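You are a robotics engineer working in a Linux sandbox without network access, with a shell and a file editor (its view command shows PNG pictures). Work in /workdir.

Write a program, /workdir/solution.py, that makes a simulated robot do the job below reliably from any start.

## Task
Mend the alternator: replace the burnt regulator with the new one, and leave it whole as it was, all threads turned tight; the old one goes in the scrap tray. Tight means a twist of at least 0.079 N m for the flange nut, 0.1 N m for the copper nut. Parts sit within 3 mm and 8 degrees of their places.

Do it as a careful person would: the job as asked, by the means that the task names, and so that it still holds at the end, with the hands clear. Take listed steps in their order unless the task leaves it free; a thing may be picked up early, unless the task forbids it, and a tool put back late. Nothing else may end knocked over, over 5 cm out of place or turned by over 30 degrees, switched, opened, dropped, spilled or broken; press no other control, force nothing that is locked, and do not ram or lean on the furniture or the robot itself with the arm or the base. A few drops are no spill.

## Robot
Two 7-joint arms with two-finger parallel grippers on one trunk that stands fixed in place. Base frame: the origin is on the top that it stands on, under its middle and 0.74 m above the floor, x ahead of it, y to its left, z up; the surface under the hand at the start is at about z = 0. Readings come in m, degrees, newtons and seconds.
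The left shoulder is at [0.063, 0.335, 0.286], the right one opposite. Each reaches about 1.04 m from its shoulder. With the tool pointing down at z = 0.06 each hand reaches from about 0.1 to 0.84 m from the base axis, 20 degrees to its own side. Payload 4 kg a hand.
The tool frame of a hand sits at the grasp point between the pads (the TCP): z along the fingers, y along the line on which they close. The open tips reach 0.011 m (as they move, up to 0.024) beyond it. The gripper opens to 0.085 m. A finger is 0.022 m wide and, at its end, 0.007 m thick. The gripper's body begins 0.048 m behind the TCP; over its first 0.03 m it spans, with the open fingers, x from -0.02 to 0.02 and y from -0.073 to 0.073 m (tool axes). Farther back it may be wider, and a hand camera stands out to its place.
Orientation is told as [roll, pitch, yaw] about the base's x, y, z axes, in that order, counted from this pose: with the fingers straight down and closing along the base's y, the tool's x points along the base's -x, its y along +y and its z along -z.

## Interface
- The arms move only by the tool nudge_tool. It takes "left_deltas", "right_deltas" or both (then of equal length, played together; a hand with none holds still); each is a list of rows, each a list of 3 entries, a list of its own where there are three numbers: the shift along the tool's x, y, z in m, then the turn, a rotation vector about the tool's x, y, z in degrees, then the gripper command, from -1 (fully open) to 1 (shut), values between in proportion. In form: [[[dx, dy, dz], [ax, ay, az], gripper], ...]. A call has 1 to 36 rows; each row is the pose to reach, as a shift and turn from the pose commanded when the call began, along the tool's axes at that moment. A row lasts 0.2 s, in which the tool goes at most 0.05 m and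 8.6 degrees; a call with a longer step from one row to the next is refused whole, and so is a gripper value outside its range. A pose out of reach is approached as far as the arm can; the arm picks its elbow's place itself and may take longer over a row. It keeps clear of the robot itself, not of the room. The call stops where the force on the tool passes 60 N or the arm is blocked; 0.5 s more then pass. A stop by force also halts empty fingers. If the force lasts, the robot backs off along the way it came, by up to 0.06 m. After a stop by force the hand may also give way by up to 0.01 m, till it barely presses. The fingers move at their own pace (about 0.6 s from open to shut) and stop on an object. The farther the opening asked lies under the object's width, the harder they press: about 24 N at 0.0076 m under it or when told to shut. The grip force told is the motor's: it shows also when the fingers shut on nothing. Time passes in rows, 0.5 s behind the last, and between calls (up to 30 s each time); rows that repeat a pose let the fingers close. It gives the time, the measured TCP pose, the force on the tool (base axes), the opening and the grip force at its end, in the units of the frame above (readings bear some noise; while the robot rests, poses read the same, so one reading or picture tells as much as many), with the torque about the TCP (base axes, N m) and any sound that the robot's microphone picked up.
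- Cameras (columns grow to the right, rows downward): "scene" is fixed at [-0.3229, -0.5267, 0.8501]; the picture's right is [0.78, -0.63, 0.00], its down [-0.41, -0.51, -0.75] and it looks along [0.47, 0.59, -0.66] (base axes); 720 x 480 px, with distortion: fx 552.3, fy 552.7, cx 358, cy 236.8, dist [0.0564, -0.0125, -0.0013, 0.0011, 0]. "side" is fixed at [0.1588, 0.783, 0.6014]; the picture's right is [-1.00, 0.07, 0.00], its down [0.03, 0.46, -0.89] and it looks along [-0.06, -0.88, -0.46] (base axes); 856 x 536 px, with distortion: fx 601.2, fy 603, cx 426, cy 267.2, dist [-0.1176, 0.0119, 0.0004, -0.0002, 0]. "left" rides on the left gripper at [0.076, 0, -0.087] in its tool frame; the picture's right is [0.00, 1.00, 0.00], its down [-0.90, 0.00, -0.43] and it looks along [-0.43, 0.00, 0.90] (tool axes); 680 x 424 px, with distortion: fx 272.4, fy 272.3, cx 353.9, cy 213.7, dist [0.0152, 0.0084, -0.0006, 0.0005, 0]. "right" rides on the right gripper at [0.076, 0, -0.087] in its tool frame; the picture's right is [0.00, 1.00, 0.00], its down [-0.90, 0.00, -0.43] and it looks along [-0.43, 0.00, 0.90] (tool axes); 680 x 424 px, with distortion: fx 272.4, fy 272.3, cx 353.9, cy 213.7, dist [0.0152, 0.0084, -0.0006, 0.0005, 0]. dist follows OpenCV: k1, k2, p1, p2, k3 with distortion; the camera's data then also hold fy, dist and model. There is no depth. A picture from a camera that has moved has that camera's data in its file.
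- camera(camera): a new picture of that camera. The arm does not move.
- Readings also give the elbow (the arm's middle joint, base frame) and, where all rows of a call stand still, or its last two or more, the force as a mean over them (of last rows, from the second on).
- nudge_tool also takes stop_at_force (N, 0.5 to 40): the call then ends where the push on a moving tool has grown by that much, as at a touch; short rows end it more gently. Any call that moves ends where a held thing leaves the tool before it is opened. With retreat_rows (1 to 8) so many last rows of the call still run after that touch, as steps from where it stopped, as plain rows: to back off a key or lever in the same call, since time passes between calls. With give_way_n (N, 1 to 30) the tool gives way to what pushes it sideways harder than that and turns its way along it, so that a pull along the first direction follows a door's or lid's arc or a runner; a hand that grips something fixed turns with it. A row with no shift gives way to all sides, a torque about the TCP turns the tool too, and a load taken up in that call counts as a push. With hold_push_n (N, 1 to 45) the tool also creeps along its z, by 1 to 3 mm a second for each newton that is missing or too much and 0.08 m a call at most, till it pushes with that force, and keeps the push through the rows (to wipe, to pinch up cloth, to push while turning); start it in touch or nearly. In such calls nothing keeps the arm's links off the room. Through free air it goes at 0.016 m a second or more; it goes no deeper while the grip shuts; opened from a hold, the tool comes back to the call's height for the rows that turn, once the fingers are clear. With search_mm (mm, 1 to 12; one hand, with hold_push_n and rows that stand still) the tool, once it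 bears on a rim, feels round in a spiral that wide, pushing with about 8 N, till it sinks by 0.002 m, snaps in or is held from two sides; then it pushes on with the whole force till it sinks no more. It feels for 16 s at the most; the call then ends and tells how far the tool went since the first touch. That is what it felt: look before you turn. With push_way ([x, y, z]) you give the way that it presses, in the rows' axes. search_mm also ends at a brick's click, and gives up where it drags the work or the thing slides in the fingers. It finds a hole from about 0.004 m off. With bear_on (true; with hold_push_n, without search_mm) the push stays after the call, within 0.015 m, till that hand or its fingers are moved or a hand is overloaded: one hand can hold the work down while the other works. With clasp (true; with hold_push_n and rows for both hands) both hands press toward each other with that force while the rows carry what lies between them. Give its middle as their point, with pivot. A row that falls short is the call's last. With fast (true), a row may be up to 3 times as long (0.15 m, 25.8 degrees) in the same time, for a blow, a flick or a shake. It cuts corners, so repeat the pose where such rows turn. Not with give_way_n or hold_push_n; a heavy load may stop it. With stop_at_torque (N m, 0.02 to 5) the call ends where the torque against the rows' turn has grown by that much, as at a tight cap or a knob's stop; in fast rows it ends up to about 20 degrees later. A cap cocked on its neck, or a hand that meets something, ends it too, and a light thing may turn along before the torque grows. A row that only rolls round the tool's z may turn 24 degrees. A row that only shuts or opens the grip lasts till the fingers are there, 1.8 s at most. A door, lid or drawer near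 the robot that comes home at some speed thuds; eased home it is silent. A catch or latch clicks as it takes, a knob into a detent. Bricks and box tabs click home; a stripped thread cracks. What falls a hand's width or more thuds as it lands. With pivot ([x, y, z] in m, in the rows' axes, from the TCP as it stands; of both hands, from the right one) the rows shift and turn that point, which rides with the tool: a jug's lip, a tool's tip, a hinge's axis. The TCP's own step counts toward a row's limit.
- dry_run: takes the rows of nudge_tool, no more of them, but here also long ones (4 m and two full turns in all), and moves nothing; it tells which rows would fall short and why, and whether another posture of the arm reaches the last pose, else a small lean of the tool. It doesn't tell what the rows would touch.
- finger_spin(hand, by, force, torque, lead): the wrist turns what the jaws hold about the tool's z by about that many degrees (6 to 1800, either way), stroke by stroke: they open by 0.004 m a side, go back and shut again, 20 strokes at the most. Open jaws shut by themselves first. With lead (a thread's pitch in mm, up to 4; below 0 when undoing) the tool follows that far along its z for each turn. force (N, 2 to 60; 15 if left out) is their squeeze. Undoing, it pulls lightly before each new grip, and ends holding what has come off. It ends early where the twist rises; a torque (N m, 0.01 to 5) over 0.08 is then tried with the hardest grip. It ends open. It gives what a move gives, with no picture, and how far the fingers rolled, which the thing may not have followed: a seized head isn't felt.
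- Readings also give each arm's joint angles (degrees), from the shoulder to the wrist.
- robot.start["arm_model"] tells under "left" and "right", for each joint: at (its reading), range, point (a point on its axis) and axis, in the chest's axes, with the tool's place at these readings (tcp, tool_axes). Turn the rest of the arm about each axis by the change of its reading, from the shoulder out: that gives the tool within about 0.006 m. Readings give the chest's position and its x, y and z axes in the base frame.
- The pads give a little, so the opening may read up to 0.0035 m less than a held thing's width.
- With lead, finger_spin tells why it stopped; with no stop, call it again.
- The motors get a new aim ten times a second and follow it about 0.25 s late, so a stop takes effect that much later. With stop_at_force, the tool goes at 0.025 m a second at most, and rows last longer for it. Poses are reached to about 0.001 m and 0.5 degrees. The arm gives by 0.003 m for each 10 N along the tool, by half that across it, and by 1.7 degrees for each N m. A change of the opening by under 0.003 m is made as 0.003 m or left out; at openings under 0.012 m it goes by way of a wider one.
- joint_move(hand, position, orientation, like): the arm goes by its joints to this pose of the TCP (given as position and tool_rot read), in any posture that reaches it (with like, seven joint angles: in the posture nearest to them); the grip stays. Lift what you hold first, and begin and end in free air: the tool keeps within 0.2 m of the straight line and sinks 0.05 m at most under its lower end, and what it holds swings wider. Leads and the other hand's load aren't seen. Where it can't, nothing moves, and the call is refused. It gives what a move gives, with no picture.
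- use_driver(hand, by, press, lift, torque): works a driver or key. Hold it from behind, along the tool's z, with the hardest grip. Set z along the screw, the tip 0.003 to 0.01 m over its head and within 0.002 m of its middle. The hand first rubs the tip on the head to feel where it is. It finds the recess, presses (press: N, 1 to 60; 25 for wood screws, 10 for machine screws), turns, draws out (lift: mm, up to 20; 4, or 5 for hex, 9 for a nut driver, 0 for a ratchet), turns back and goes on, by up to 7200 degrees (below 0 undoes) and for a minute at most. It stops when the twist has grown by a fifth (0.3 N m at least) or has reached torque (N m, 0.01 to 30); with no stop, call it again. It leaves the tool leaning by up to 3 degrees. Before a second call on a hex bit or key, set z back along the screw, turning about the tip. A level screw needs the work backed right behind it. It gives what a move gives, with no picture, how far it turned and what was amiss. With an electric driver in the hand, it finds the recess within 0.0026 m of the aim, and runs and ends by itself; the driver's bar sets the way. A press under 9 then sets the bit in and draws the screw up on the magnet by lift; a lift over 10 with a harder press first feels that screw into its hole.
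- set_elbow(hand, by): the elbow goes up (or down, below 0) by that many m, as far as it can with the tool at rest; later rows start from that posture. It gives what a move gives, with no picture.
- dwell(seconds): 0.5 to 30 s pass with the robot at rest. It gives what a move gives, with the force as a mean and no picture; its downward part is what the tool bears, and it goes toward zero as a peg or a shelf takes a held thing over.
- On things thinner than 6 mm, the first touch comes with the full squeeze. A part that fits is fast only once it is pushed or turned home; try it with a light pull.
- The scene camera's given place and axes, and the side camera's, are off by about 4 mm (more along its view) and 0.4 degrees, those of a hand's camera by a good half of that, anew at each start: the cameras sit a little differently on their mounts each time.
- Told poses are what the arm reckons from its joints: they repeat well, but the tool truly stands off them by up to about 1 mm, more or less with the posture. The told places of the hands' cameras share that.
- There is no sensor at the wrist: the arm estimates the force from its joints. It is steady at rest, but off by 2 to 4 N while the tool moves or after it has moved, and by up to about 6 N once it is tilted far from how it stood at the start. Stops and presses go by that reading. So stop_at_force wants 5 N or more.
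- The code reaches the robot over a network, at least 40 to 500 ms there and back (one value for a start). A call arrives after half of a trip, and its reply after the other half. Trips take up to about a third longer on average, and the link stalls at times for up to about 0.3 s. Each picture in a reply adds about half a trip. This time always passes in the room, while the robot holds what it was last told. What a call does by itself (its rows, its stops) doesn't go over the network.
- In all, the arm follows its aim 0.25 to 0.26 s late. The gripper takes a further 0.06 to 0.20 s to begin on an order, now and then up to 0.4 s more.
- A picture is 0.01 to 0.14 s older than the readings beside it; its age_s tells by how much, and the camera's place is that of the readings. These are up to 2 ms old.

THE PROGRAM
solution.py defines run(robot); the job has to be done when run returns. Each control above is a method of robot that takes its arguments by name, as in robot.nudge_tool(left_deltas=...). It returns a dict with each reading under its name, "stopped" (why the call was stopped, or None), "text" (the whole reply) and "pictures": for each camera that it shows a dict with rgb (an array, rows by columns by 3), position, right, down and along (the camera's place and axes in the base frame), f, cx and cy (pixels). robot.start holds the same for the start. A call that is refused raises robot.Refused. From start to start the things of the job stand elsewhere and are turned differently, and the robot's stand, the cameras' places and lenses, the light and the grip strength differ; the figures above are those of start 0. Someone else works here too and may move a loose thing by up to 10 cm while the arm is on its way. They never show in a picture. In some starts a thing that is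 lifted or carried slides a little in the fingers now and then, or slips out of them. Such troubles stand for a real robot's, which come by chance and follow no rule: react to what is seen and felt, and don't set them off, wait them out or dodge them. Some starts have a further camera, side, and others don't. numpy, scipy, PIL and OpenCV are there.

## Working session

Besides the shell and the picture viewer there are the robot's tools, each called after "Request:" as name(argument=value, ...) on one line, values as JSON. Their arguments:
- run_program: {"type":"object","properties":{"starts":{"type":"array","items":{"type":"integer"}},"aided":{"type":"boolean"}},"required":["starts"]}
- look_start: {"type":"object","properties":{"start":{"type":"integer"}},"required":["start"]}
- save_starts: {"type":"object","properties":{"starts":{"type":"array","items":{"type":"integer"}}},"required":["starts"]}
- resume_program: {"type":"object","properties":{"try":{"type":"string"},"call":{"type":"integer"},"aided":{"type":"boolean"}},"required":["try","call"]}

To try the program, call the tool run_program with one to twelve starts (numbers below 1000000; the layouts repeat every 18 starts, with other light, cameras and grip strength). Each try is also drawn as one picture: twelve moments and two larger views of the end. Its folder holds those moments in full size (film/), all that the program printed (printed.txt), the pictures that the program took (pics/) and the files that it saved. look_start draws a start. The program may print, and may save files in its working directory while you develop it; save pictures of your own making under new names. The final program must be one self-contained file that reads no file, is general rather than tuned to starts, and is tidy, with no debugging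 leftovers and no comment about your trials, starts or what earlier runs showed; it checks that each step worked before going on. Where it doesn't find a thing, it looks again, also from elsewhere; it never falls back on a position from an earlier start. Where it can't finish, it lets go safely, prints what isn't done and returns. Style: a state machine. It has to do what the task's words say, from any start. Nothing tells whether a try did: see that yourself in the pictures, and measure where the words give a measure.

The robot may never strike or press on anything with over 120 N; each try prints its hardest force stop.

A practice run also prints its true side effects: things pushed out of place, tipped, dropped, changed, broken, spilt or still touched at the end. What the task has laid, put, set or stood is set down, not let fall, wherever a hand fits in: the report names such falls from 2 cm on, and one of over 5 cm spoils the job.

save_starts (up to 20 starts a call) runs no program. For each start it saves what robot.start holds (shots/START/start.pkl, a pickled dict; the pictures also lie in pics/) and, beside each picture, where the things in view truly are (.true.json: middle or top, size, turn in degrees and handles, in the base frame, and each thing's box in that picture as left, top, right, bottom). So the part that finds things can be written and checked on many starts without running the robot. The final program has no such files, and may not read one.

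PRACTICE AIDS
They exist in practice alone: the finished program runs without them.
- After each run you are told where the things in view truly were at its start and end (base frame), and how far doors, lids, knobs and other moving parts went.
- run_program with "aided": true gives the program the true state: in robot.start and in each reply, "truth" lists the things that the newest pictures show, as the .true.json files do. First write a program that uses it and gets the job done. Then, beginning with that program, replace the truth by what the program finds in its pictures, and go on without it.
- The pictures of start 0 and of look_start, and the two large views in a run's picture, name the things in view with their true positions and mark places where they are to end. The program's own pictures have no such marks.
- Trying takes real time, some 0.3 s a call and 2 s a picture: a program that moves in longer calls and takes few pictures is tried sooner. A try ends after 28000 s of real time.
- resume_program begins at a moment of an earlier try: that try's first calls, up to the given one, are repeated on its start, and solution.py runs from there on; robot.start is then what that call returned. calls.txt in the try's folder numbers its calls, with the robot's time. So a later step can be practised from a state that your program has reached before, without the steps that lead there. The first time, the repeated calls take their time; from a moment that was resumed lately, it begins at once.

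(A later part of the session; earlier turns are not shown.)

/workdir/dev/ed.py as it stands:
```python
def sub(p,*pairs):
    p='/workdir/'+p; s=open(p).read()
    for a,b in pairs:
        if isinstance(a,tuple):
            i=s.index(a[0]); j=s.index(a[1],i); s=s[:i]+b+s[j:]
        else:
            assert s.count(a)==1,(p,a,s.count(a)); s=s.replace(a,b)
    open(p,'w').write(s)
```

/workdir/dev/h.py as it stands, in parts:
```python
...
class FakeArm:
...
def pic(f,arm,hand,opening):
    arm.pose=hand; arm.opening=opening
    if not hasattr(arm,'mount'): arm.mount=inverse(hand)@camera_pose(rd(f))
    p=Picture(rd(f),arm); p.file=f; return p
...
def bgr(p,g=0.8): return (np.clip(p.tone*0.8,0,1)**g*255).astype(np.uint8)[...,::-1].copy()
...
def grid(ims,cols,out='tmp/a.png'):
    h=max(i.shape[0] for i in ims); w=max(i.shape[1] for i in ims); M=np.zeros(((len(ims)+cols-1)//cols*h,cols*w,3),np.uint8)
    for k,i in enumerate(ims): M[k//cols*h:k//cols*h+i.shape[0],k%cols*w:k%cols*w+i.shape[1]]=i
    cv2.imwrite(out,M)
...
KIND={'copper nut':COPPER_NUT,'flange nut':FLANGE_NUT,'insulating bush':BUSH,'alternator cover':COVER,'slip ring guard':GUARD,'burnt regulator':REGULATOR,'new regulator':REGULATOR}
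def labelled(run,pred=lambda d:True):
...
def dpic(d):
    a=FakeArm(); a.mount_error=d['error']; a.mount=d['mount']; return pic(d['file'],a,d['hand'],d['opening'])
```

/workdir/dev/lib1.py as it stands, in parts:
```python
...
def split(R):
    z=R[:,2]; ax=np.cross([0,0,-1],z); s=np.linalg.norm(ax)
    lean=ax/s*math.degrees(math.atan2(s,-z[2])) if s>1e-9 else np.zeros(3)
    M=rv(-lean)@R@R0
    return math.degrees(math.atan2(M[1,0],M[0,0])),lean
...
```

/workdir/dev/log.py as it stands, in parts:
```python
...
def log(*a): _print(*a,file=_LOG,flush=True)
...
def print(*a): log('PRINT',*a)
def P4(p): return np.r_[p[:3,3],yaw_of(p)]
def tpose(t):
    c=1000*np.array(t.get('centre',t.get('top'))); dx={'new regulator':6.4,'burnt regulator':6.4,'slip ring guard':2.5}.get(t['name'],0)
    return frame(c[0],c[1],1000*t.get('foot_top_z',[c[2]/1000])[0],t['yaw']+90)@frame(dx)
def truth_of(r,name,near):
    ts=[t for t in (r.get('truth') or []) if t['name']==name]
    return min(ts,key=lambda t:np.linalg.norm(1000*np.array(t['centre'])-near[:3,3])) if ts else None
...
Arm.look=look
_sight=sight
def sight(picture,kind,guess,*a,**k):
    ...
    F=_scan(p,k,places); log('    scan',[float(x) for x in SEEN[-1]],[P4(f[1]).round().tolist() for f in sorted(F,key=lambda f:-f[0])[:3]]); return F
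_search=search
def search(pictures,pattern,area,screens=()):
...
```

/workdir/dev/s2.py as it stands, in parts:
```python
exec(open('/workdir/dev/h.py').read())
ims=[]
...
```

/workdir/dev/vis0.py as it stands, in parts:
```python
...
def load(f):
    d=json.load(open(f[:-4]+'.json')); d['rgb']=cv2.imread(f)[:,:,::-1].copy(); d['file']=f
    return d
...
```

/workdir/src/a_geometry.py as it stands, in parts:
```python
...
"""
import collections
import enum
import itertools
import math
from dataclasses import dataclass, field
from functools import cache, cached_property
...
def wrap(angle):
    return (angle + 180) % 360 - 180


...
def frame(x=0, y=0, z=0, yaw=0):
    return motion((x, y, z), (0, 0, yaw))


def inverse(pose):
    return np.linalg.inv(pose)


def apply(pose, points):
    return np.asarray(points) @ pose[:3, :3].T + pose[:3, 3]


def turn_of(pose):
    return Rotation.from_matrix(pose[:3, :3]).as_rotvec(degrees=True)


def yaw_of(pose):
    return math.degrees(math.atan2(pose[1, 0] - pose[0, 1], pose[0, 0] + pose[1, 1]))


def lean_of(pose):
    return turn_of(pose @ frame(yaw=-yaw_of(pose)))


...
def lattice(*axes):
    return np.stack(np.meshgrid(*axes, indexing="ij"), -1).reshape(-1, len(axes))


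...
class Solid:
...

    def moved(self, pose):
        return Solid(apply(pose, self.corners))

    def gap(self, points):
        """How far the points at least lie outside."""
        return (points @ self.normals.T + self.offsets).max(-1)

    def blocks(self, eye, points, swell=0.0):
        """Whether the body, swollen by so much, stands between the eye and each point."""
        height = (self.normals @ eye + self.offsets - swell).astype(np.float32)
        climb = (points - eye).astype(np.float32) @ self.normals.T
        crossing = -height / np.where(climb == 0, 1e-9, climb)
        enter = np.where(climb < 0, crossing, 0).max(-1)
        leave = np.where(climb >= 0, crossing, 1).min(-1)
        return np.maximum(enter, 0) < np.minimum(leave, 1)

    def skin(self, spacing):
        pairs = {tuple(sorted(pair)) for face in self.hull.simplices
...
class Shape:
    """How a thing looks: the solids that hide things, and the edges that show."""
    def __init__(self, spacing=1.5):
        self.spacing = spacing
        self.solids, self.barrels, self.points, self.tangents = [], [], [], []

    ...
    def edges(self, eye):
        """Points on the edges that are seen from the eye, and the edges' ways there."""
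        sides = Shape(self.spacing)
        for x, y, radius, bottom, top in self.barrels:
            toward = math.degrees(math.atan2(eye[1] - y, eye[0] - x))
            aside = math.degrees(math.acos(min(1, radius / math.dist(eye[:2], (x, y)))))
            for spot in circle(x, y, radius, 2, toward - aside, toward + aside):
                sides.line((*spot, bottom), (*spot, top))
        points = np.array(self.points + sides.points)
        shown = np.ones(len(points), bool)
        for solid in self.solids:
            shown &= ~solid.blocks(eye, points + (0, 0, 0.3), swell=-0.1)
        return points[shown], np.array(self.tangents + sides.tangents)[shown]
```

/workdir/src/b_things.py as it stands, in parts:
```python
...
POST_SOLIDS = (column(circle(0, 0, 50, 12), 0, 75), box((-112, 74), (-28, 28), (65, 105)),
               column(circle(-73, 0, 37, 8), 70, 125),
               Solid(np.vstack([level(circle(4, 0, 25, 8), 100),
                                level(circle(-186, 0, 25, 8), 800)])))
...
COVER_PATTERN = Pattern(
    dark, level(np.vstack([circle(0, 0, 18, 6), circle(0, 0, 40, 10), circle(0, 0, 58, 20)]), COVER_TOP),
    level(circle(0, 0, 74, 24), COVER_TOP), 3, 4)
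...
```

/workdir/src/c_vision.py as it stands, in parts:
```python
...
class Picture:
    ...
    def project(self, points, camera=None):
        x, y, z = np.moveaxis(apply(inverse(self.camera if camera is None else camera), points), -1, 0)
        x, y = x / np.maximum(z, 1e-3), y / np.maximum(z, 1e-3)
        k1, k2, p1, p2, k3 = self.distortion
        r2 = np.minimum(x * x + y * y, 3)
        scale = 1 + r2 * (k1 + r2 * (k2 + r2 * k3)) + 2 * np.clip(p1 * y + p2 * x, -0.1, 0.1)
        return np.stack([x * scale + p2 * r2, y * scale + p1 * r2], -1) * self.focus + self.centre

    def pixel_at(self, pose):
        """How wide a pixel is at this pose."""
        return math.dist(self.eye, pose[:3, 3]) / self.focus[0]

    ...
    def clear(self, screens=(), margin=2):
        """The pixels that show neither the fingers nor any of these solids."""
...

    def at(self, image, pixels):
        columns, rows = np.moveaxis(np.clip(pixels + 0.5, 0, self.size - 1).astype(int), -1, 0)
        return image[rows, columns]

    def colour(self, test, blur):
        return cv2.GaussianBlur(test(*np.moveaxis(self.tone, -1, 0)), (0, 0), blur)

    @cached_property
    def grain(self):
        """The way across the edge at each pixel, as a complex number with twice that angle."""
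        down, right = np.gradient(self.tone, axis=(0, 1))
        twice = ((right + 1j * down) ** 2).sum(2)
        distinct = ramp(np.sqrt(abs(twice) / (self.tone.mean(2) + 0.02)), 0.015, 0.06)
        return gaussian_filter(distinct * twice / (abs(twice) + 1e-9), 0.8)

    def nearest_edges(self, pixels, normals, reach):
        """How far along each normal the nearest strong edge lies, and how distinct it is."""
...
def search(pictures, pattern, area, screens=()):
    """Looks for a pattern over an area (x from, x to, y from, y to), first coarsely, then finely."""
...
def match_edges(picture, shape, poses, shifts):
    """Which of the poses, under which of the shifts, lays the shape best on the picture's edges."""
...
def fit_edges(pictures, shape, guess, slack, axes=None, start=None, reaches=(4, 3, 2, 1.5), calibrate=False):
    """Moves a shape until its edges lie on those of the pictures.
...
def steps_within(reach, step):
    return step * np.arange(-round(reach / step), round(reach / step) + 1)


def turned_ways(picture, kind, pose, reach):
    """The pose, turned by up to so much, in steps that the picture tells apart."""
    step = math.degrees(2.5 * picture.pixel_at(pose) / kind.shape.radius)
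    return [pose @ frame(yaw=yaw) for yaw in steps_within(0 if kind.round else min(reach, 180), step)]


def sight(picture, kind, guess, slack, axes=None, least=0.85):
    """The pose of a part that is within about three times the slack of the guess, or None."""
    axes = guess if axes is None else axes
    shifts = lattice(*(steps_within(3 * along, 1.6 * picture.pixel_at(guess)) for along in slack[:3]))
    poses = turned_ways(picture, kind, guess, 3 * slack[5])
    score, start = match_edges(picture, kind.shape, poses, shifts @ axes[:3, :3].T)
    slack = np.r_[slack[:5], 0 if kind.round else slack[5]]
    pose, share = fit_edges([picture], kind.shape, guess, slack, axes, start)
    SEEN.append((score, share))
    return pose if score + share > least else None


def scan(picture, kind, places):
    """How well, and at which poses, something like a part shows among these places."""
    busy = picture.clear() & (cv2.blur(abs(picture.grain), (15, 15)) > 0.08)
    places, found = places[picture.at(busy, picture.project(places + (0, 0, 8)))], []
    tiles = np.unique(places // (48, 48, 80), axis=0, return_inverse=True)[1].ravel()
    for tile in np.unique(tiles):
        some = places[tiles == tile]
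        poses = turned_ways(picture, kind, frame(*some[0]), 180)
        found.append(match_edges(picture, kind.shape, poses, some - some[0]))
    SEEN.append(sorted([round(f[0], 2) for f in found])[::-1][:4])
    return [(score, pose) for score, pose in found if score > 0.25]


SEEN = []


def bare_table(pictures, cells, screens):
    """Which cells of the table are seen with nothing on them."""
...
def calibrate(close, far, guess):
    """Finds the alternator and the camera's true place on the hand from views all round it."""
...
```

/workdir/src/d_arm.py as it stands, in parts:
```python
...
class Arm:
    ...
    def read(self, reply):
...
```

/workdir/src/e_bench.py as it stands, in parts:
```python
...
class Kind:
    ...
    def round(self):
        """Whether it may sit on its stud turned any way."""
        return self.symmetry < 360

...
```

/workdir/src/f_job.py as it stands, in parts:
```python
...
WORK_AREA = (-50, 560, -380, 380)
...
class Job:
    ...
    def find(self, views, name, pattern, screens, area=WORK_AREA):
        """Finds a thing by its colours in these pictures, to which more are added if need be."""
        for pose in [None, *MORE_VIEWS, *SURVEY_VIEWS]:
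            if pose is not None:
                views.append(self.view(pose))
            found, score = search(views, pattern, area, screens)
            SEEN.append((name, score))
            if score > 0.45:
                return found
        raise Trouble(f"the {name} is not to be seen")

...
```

View /workdir/tmp/a.png

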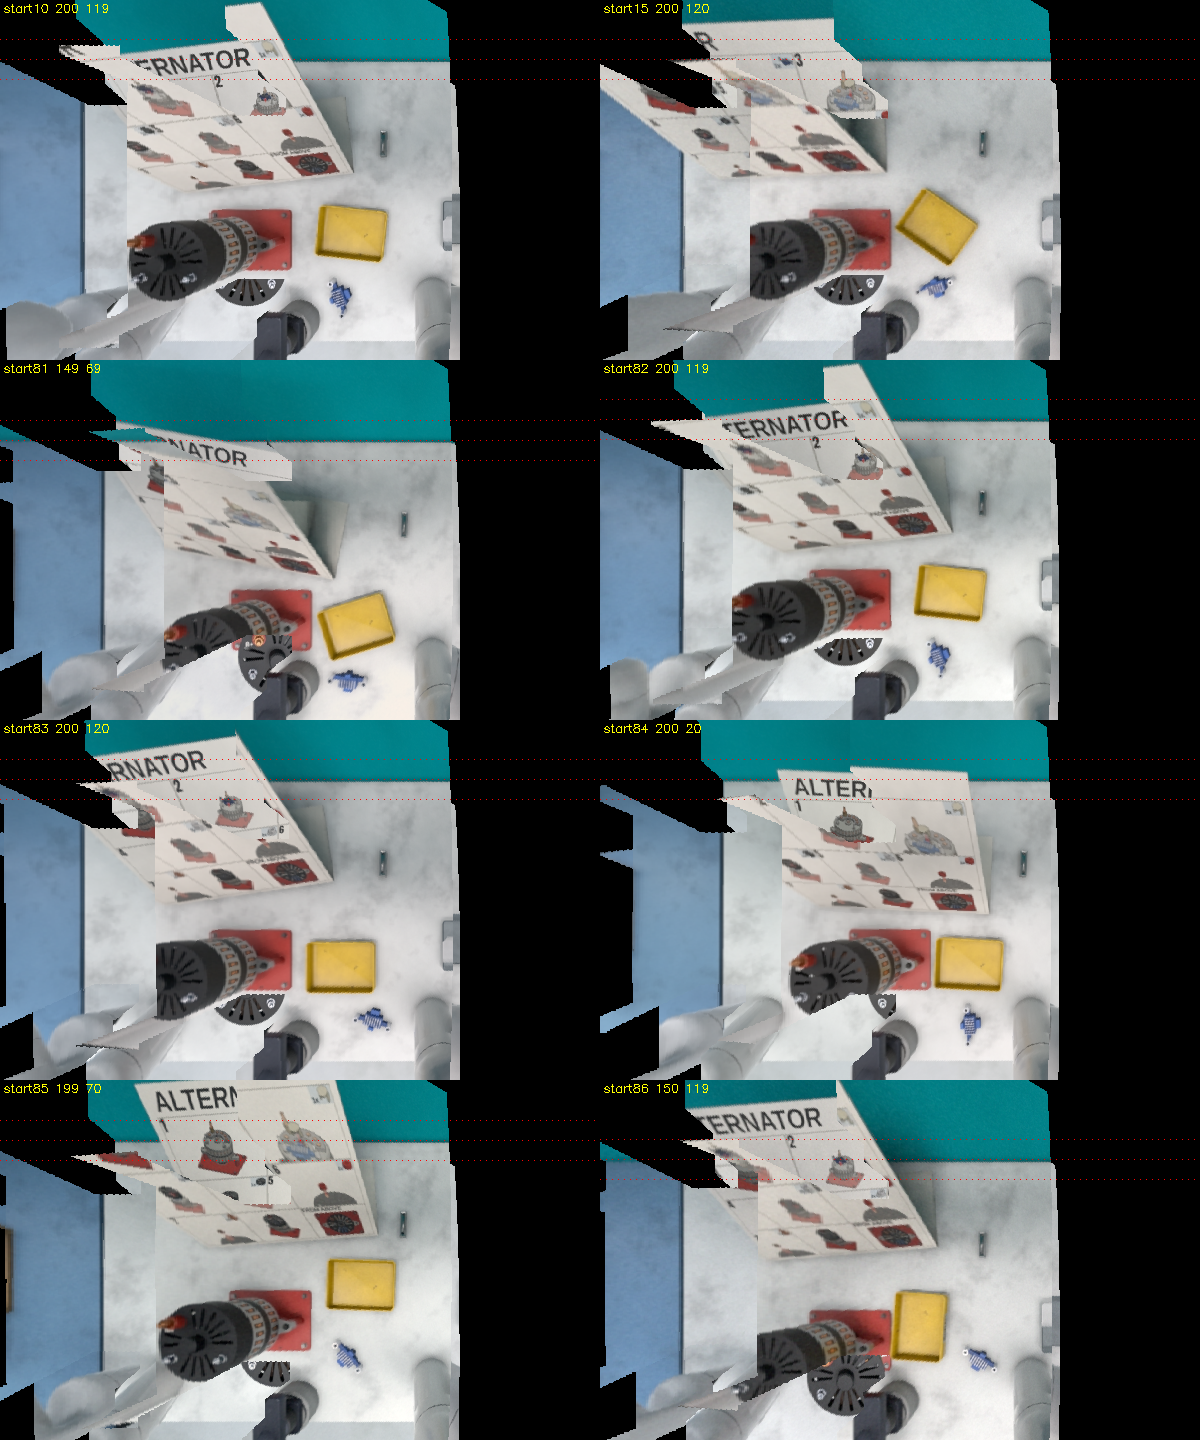

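```bash
cd /workdir; cat > dev/d1.py <<'EOF'
exec(open('/workdir/dev/h.py').read())
# collect the DROP pictures
out=[]
for run in sorted(glob.glob('runs/025_*')):
    for d in labelled(run,lambda d:d['state']=='DROP'):
        ts=[t for t in d['truth'] or [] if t['name']==d['part'] and t['centre'][2]<0.05 and t['centre'][2]>0]
        if not ts: continue
        t=min(ts,key=lambda t:np.linalg.norm(1000*np.array(t['centre'])-d['pose'][:3,3])); d['t']=t
        p=dpic(d); c=1000*np.array(t['centre']); px=p.project(c[None])
        if p.at(p.clear(margin=10),px)[0]: d['px']=px[0]; d['mmpx']=math.dist(p.eye,c)/p.focus[0]; d['c']=c; out.append(d)
pickle.dump(out,open('tmp/drops.pkl','wb')); print(len(out)); print(out[3]['t'])
EOF
python3 dev/d1.py; cat > dev/d2.py <<'EOF'
exec(open('/workdir/dev/h.py').read())
D=pickle.load(open('tmp/drops.pkl','rb')); ims=[]
names=sys.argv[1].split(','); mm=float(sys.argv[2]); S=int(sys.argv[3])
for d in sorted(D,key=lambda d:(d['part'],d['t']['tilt'])):
    if any(n in d['part'] for n in names) and d['mmpx']<0.95 and (d['t']['tilt']>5 or 'bush' in d['part']):
        p=dpic(d); half=mm/d['mmpx']; sc=S/2/half; c=d['px']
        im=cv2.warpAffine(bgr(p),np.array([[sc,0,sc*(half-c[0])],[0,sc,sc*(half-c[1])]]),(S,S),flags=cv2.INTER_CUBIC)
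        cv2.putText(im,'%s %s %d z%d'%(d['run'][14:],d['part'][:4],d['t']['tilt'],d['c'][2]),(3,12),0,.4,(0,0,255)); ims.append(im)
grid(ims,1280//S)
EOF
python3 dev/d2.py nut,bush 20 160
```

```text
114
{'name': 'insulating bush', 'centre': [0.253, 0.183, 0.011], 'size': [0.021, 0.021, 0.012], 'yaw': 111.0, 'tilt': 90, 'foot_top_z': [-0.001, 0.022]}
```

View /workdir/tmp/a.png

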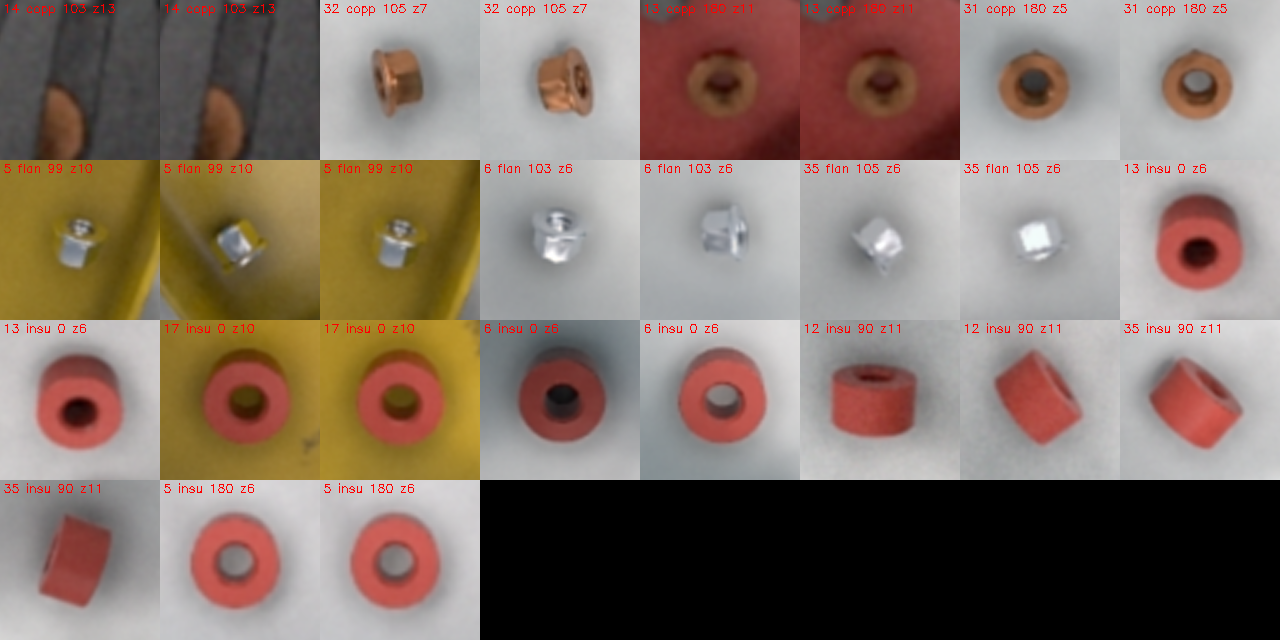

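```bash
cd /workdir; python3 dev/d2.py guard 30 213; cp tmp/a.png tmp/b.png; python3 dev/d2.py regul 56 320
```

```text
(no output)
```

View /workdir/tmp/b.png

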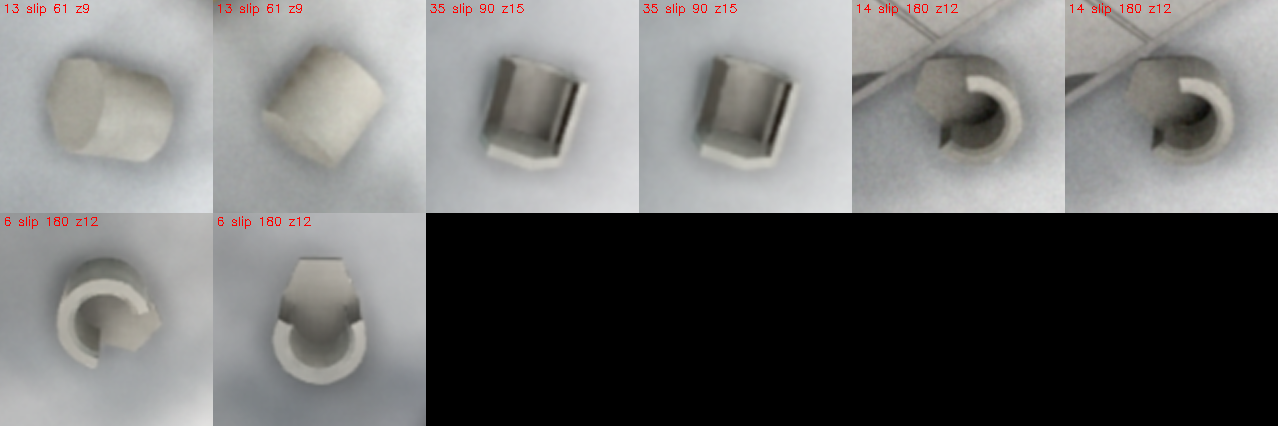

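View /workdir/tmp/a.png

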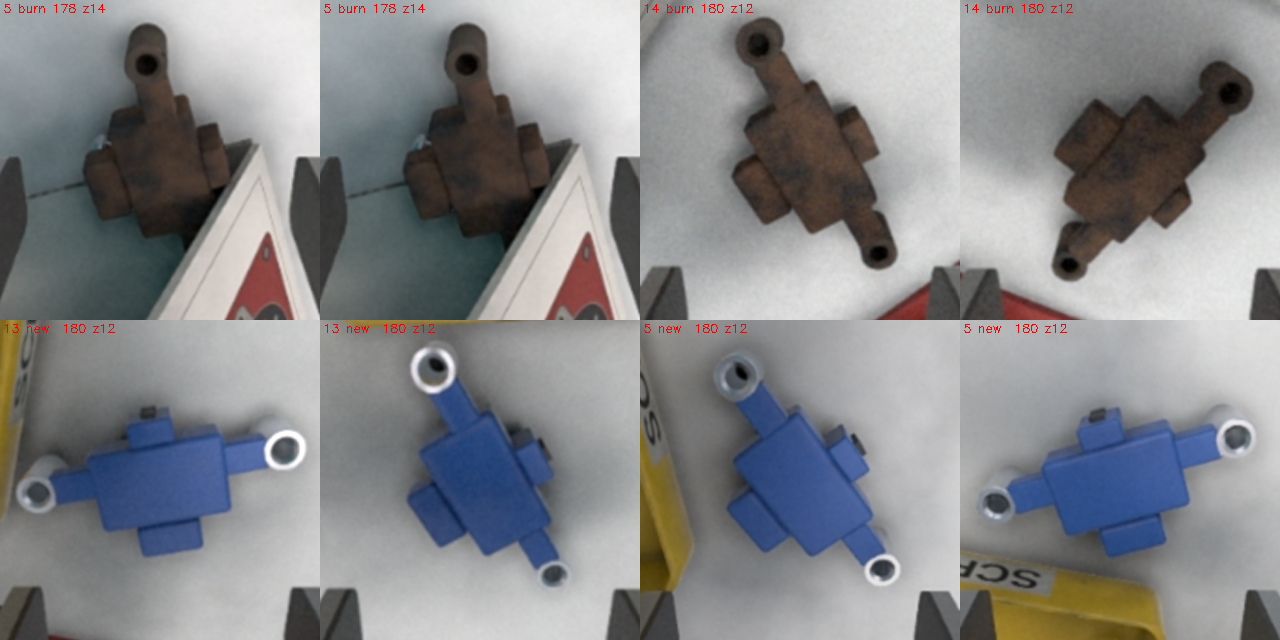

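```bash
cd /workdir; grep -n "STATE\|PRINT\|DROP\|SURVEY" runs/025_start6/log.txt | tail -32 | cut -c1-160; grep -n "dry" runs/025_start6/log.txt | cut -d: -f2- | cut -c1-110 | sed 's/[0-9.]\+ m.*//; s/rows\? [0-9, ]*//g' | sort | uniq -c | sort -rn | head -5; n=$(grep "STATE PICK_UP new" runs/025_start6/log.txt | head -1 | awk '{print $6}'); grep -v dry runs/025_start6/log.txt | awk -v a=$n '/^  [0-9]+ /{n=$1} n>=a-3' | head -24 | cut -c1-230; cat runs/024_start84/printed.txt | tail -12 | cut -c1-400
```

```text
203:STATE TAKE_OFF burnt regulator call 223 t 554 cpu 16
208:STATE PUT_ASIDE burnt regulator call 228 t 568 cpu 16
216:DROP burnt regulator [ 432. -220.] ([0.534, -0.182, 0.012], 11.0, 168)
217:STATE PICK_UP new regulator call 239 t 587 cpu 17
225:STATE PUT_ASIDE new regulator call 247 t 599 cpu 17
274:PRINT new regulator: there is no clear way for the arm
276:STATE BACK_OFF new regulator call 295 t 599 cpu 18
277:STATE PUT_ASIDE new regulator call 295 t 599 cpu 18
326:PRINT new regulator: there is no clear way for the arm
328:STATE BACK_OFF new regulator call 343 t 599 cpu 19
329:STATE PUT_ASIDE new regulator call 343 t 599 cpu 19
378:PRINT new regulator: there is no clear way for the arm
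380:STATE BACK_OFF new regulator call 391 t 599 cpu 21
381:STATE PUT_ASIDE new regulator call 391 t 599 cpu 21
430:PRINT new regulator: there is no clear way for the arm
432:STATE BACK_OFF new regulator call 439 t 599 cpu 22
433:STATE PUT_ASIDE new regulator call 439 t 599 cpu 22
482:PRINT new regulator: there is no clear way for the arm
484:STATE BACK_OFF new regulator call 487 t 599 cpu 23
485:STATE PUT_ASIDE new regulator call 487 t 599 cpu 23
534:PRINT new regulator: there is no clear way for the arm
536:STATE BACK_OFF new regulator call 535 t 599 cpu 25
537:STATE PUT_ASIDE new regulator call 535 t 599 cpu 25
586:PRINT new regulator: there is no clear way for the arm
588:STATE BACK_OFF new regulator call 583 t 599 cpu 26
589:STATE PUT_ASIDE new regulator call 583 t 599 cpu 26
638:PRINT new regulator: there is no clear way for the arm
640:STATE BACK_OFF new regulator call 631 t 599 cpu 27
641:STATE PUT_ASIDE new regulator call 631 t 599 cpu 27
690:PRINT new regulator: there is no clear way for the arm
739:PRINT Letting go: there is no clear way for the arm
740:PRINT Not done: the new regulator is not in its place; the copper nut is not in its place; the insulating bush is not in its place; the flange nut is not in
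    480   dry left hand would fall short: (: joint 4 at its end (1 is at the shoulder); short by 
      1   dry left hand would fall short: (: joint 6 at its end (1 is at the shoulder); short b
      1   dry left hand would fall short: (: joint 6 at its end (1 is at the shoulder); short
      1   dry left hand would fall short: (: joint 6 at its end (1 is at the shoulder); s
      1   dry left hand would fall short: (: joint 6 at its end (1 is at the shoulde
  236 [584] l 10 [ 411.5 -220.4  229.5    0.1] w=66.7 gf=0.0 F=[-0.9, 1.6, 0.6] Tz=-0.07 q=[44, 62, -60, 34, 51, 98, -74] T abs [ 532.8 -175.7   -5.   101. ] tilt 168  
  238 [587] l 5 [ 366.1 -224.2  220.3    3.9] w=66.7 gf=0.1 F=[-0.9, 1.0, 1.5] Tz=-0.02 q=[44, 60, -62, 44, 50, 94, -86] T abs [ 532.8 -175.7   -5.   101. ] tilt 168  
  239 pic
DROP burnt regulator [ 432. -220.] ([0.534, -0.182, 0.012], 11.0, 168)
STATE PICK_UP new regulator call 239 t 587 cpu 17
  241 [591] l 15 [  73.9 -118.8   69.6   32.8] w=56.7 gf=0.0 F=[-1.6, 1.9, -0.1] Tz=0.0 q=[58, 48, -49, 103, 46, 51, -161] T [ 19.8   0.2 -69.6  -1.8] tilt 0  
  242 pic
    sight new regulator 0.54 0.92 vs guess [ 0.1 -2.   0.   0.   0.  -1. ] vs true [ 1.7 -0.9  0.   0.5] tilt 0
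  244 [594] l 4 [  74.7 -119.2   54.4   31.8] w=56.7 gf=0.1 F=[-0.5, 0.1, 1.5] Tz=-0.05 q=[59, 49, -47, 104, 47, 50, -161] T [ 19.4   1.3 -54.4  -0.8] tilt 0  
  245 [596] l 7 [  75.  -119.5   24.7   31.4] w=56.7 gf=0.0 F=[0.4, 2.0, 1.4] Tz=0.05 q=[62, 50, -42, 105, 48, 44, -161] T [ 19.4   2.1 -24.7  -0.4] tilt 0  
  246 [598] l 1 [  75.  -119.6   25.1   31.4] w=44.0 gf=41.3 F=[0.8, 2.3, 2.7] Tz=0.02 q=[62, 50, -42, 105, 48, 44, -161] T [ 20.1  -0.5 -25.1   0.6] tilt 0  
  247 [599] l 5 [  75.4 -118.9   45.6   31.4] w=44.0 gf=41.2 F=[-1.0, 1.1, -1.8] Tz=0.01 q=[61, 48, -43, 104, 45, 46, -159] T [ 19.9   0.  -25.6   0.6] tilt 0  
STATE PUT_ASIDE new regulator call 247 t 599 cpu 17
PRINT new regulator: there is no clear way for the arm
NOTE HAND [([0.087, -0.112, 0.032], -58.0, 0)]
STATE BACK_OFF new regulator call 295 t 599 cpu 18
STATE PUT_ASIDE new regulator call 295 t 599 cpu 18
PRINT new regulator: there is no clear way for the arm
NOTE HAND [([0.087, -0.112, 0.032], -58.0, 0)]
STATE BACK_OFF new regulator call 343 t 599 cpu 19
STATE PUT_ASIDE new regulator call 343 t 599 cpu 19
PRINT new regulator: there is no clear way for the arm
NOTE HAND [([0.087, -0.112, 0.032], -58.0, 0)]
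STATE BACK_OFF new regulator call 391 t 599 cpu 21
end SEARCH burnt regulator 1874
```

```bash
cd /workdir; grep -v "dry\|find\|pic" runs/025_start23/log.txt | awk '/^  [0-9]+ /{n=$1} n>=120' | cut -c1-200 | sed 's/ w=.*Tz=[-0-9.]*//' | head -30; grep -c untwist runs/024_*/log.txt | tr '\n' ' '; grep -h "NOTE elbow" runs/024_*/log.txt | sort | uniq -c
```

```text
  122 [228] l 12 [399.8  39.2 329.8 -59.9] q=[68, 21, 42, 80, -14, 84, 33]   
  125 [235] l 9 [330.3 169.9 380.2 -90.1] q=[67, -1, 36, 94, 1, 87, 59]   
  128 [243] l 14 [ 303.9 -205.   380.2  -90.1] q=[73, 44, 29, 29, -21, 109, 32]   
  131 [250] l 9 [ 119.9 -224.9  379.8  -90.1] q=[95, 37, 29, 42, -18, 103, 15]   
  134 [258] l 13 [169.9 100.5 380.4 -90.1] q=[104, -11, 32, 101, 6, 88, 17]   
PRINT survey: the leaflet is not to be seen
STATE BACK_OFF None call 135 t 258 cpu 98
STATE SURVEY None call 135 t 258 cpu 98
  137 [266] l 8 [330.7 169.8 380.5 -90. ] q=[95, -3, 62, 94, 3, 87, 57]   
  140 [270] l 14 [ 304.9 -205.   379.2  -90.1] q=[77, 46, 49, 30, -36, 112, 37]   
  143 [273] l 9 [ 119.9 -224.6  380.   -90.1] q=[102, 41, 53, 43, -33, 107, 23]   
  146 [277] l 13 [169.9 100.3 380.4 -90.1] q=[133, -17, 49, 102, 13, 90, 5]   
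  149 [282] l 9 [250.1 -39.3 330.2 -60. ] q=[110, 24, 71, 87, -23, 86, 22]   
  152 [286] l 7 [ 149.9 -120.3  329.7  -60. ] q=[119, 31, 69, 78, -28, 90, 8]   
  155 [293] l 14 [199.4 259.6 329.1 -59.9] q=[121, -43, 35, 120, 23, 97, -31]   
  158 [300] l 12 [400.   40.2 330.3 -59.9] q=[174, -41, 93, 81, 41, 95, -16]   
PRINT survey: there is no clear way for the arm
STATE BACK_OFF None call 164 t 300 cpu 108
STATE SURVEY None call 164 t 300 cpu 108
PRINT survey: there is no clear way for the arm
STATE BACK_OFF None call 170 t 300 cpu 108
STATE SURVEY None call 170 t 300 cpu 108
PRINT survey: there is no clear way for the arm
STATE BACK_OFF None call 176 t 300 cpu 108
STATE SURVEY None call 176 t 300 cpu 108
PRINT survey: there is no clear way for the arm
STATE BACK_OFF None call 182 t 300 cpu 108
STATE SURVEY None call 182 t 300 cpu 108
PRINT survey: there is no clear way for the arm
PRINT Letting go: there is no clear way for the arm
runs/024_start10/log.txt:17 runs/024_start15/log.txt:0 runs/024_start81/log.txt:0 runs/024_start82/log.txt:15 runs/024_start83/log.txt:5 runs/024_start84/log.txt:4 runs/024_start85/log.txt:0 runs/024_start86/log.txt:0 runs/024_start87/log.txt:1 runs/024_start88/log.txt:0 runs/024_start89/log.txt:1 runs/024_start90/log.txt:0       8 NOTE elbow {'hand': 'left', 'by': -0.04}
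      3 NOTE elbow {'hand': 'left', 'by': 0.08}
```

```bash
cd /workdir; cp -r src bak/src_025; python3 - <<'EOF'
import sys; sys.path.insert(0,'dev')
from ed import sub
sub('src/a_geometry.py',
("import collections\nimport enum","import collections\nimport copy\nimport enum"),
("from dataclasses import dataclass, field","from dataclasses import dataclass, field, replace"),
("""        self.spacing = spacing
        self.solids,""","""        self.spacing, self.pose = spacing, np.eye(4)
        self.solids,"""),
(("    @cached_property\n    def radius(self):","        sides = Shape(self.spacing)"),
'''    def moved(self, pose):
        shape = copy.copy(self)
        shape.pose = pose @ self.pose
        return shape

    @property
    def outline(self):
        return apply(self.pose, self.points)

    @property
    def radius(self):
        return np.linalg.norm(self.outline[:, :2], axis=1).max()

    def edges(self, eye):
        """Points on the edges that are seen from the eye, and the edges' ways there."""
        eye, up = apply(inverse(self.pose), eye), self.pose[2, :3]
'''),
("""solid.blocks(eye, points + (0, 0, 0.3), swell=-0.1)
        return points[shown], np.array(self.tangents + sides.tangents)[shown]""",
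"""solid.blocks(eye, points + 0.3 * up, swell=-0.1)
        tangents = np.array(self.tangents + sides.tangents)
        return apply(self.pose, points[shown]), tangents[shown] @ self.pose[:3, :3].T"""))
sub('src/c_vision.py',
(("def sight(picture","def scan("),
'''def rate(picture, kind, guess, slack, axes=None):
    """How well (0 to 2) a part shows within about three times the slack of the guess, and at which pose."""
    axes = guess if axes is None else axes
    shifts = lattice(*(steps_within(3 * along, 1.6 * picture.pixel_at(guess)) for along in slack[:3]))
    poses = turned_ways(picture, kind, guess, 3 * slack[5])
    score, start = match_edges(picture, kind.shape, poses, shifts @ axes[:3, :3].T)
    slack = np.r_[slack[:5], 0 if kind.round else slack[5]]
    pose, share = fit_edges([picture], kind.shape, guess, slack, axes, start)
    return score + share, pose


def sight(picture, kind, guess, slack, axes=None, least=0.85):
    """The pose of a part that is near the guess, or None."""
    score, pose = rate(picture, kind, guess, slack, axes)
    return pose if score > least else None


'''),
("    SEEN.append(sorted([round(f[0], 2) for f in found])[::-1][:4])\n",""),
("SEEN = []\n\n\n",""))
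sub('src/f_job.py',("            SEEN.append((name, score))\n",""))
sub('dev/log.py',
(("_sight=sight","_search=search"),
'''_rate=rate
def rate(picture,kind,guess,*a,**k):
    s,q=_rate(picture,kind,guess,*a,**k); j=_J[0]; t=truth_of(j.arm.robot.last,j.part.name,guess); x=''
    if t: e=P4(q)-P4(tpose(t)); e[3]=0 if kind.round else wrap(e[3]); x='vs true %s tilt %s'%(e,t['tilt'])
    m=inverse(guess)@q
    log('    sight',j.part.name,getattr(kind,'tilt',0),'%.2f'%s,'vs guess %s'%np.r_[m[:3,3],turn_of(m)],x); return s,q
_scan=scan
def scan(p,k,places):
    F=_scan(p,k,places); log('    scan',getattr(k,'tilt',0),[(round(float(f[0]),2),P4(f[1]).round().tolist()) for f in sorted(F,key=lambda f:-f[0])[:3]]); return F
'''))
EOF
cat > dev/v12.py <<'EOF'
exec(open('dev/h.py').read())
# replay: calibration, trims, seat confirmations (all with the present code)
R=collections.defaultdict(list)
def seat_slack(k): return (0.4,0.4,2.5,0,0,0) if k.symmetry<360 else (0.7,0.7,2,2,2,4)
for run in sorted(glob.glob(sys.argv[1])):
  if not os.path.exists(run+'/pics.pkl'): continue
  D0=pickle.load(open(run+'/pics.pkl','rb')); fs=sorted(f for f in glob.glob(run+'/pics/*.png') if not os.path.basename(f).startswith('000'))
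  a=FakeArm(); a.mount=D0[0]['mount']; P=[pic(f,a,d['hand'],d['opening']) for d,f in zip(D0[:8],fs)]
  guess,sc=search(P[:4],COVER_PATTERN,WORK_AREA,POST_SOLIDS); alt,share=calibrate(P[4:8],[P[0],P[3]],guess); E=a.mount_error
  t=[t for t in D0[7]['truth'] if 'cover' in t['name']][0]; D=list(labelled(run,lambda d:d['state']!='SEARCH' and d['side']=='left')); B=[]
  for d in D:
    if d['state']=='TAKE_OFF' and 'nut' in d['part']:
      d['error']=E; p=dpic(d); k=KIND[d['part']]; s,q=rate(p,k,p.hand@inverse(k.grasps[0].pose),(1,1,0,0,0,0),p.hand); B.append((inverse(p.hand)@q)[:2,3])
  b=np.median(B,0); print(run[9:],'share %.2f'%share,(alt[:2,3]-1000*np.array(t['centre'][:2])).round(1),round(yaw_of(alt),1),'old',(D0[8]['alt'][:2,3]-1000*np.array(t['centre'][:2])).round(1),'felt',(D0[-1]['alt'][:2,3]-1000*np.array(t['centre'][:2])).round(1),'trims',np.ravel(B).round(1),flush=True)
  for d in D:
    if d['true'] is None or d['state']=='INSPECT' or d['place']!='SEAT': continue
    d['error']=E; k=KIND[d['part']]; p=dpic(d); m=p.arm.mount; p.arm.mount_error=inverse(m)@frame(*-b)@m@p.arm.mount_error
    g=d['exp']; s,q=rate(p,k,g,seat_slack(k)); e=inverse(g)@q; dy=wrap(yaw_of(d['true'])-yaw_of(g)) if k.symmetry==360 else 0
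    R[d['part']].append([np.linalg.norm(e[:2,3]),abs(e[2,3]),np.linalg.norm(lean_of(e)),abs(yaw_of(e)-dy),s])
for n,v in sorted(R.items()):
    v=np.array(v); print(n,len(v),'mean',v.mean(0).round(1),'max',v.max(0)[:4].round(1),'min',np.sort(v[:,4])[:3])
EOF
python3 dev/v12.py 'runs/024_*'
```

```text
start10 share 0.87 [ 1.  -0.8] -0.0 old [ 0.5 -0.2] felt [ 0.4 -0.1] trims [-2.   0.5 -1.6  1.5 -0.4  0.5]
start15 share 0.85 [0.5 0.4] -0.1 old [0.1 0. ] felt [0.1 0. ] trims [-1.5 -0.5 -0.5 -0.6 -0.5 -0.5]
start81 share 0.87 [ 0.4 -0.9] -0.2 old [-0.3 -0.5] felt [-0.3 -0.5] trims [-1.1  0.2 -1.2  0.2  0.   0.3]
start82 share 0.87 [0.1 1.3] -0.0 old [ 0.3 -0.1] felt [ 0.4 -0.1] trims [-1.1 -1.2 -1.4 -2.1  0.2 -1.4  0.4 -1.5 -0.7 -2.2 -0.2 -2.4  0.4 -1.6]
start83 share 0.87 [ 0.7 -0.7] 0.0 old [0.6 0.1] felt [ 0.6 -0. ] trims [-1.4  0.6 -0.1  0.6 -0.4  0.7]
start84 share 0.87 [-0.2 -0.3] -0.1 old [0.3 1. ] felt [0.6 0.8] trims [0.7 0.6 0.8 0.7 1.1 0.7]
start85 share 0.86 [-0.5 -0.7] -0.1 old [-0.   0.1] felt [0.1 0.2] trims [0.3 0.9 0.4 1.  0.1 1. ]
start86 share 0.84 [-0.6 -0.2] -0.0 old [ 0.6 -0.2] felt [ 0.5 -0.3] trims [ 0.2 -0.4  1.1 -0.4  0.9 -0.4]
start87 share 0.90 [-0.5 -0.6] -0.1 old [0.2 0.2] felt [0.2 0.1] trims [-0.7  0.5 -1.2  1.6  0.8  0.5]
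start88 share 0.87 [ 0.3 -0.7] -0.2 old [-0.4  0.2] felt [-0.3  0.2] trims [-1.7  1.1 -2.5  1.  -0.6  1.2]
start89 share 0.84 [-1.  -0.8] -0.2 old [-0.4  0. ] felt [-0.5  0.1] trims [0.5 1.2 1.5 1.2 1.1 1.2]
start90 share 0.87 [ 0.8 -1.4] -0.0 old [ 0.4 -1.2] felt [ 0.3 -1.1] trims [-0.7  0.6 -0.2  0.6 -0.   0.7]
alternator cover 12 mean [1.6 0.2 0.8 0.3 1.6] max [2.2 0.8 1.8 0.4] min [1.55 1.58 1.61]
copper nut 10 mean [0.5 2.4 0.  0.  1.2] max [0.9 4.8 0.  0. ] min [1.   1.04 1.09]
flange nut 26 mean [1.1 1.9 0.  0.  1.4] max [2.2 5.  0.  0. ] min [0.47 0.59 0.64]
insulating bush 11 mean [0.9 1.8 0.  0.  1.5] max [2.1 4.4 0.  0. ] min [1.24 1.41 1.42]
new regulator 11 mean [1.1 0.6 1.3 0.3 1.4] max [2.2 1.4 2.8 0.6] min [1.25 1.26 1.31]
slip ring guard 12 mean [1.1 1.1 1.8 0.8 1.6] max [1.7 2.7 4.5 1.8] min [1.41 1.42 1.49]
```

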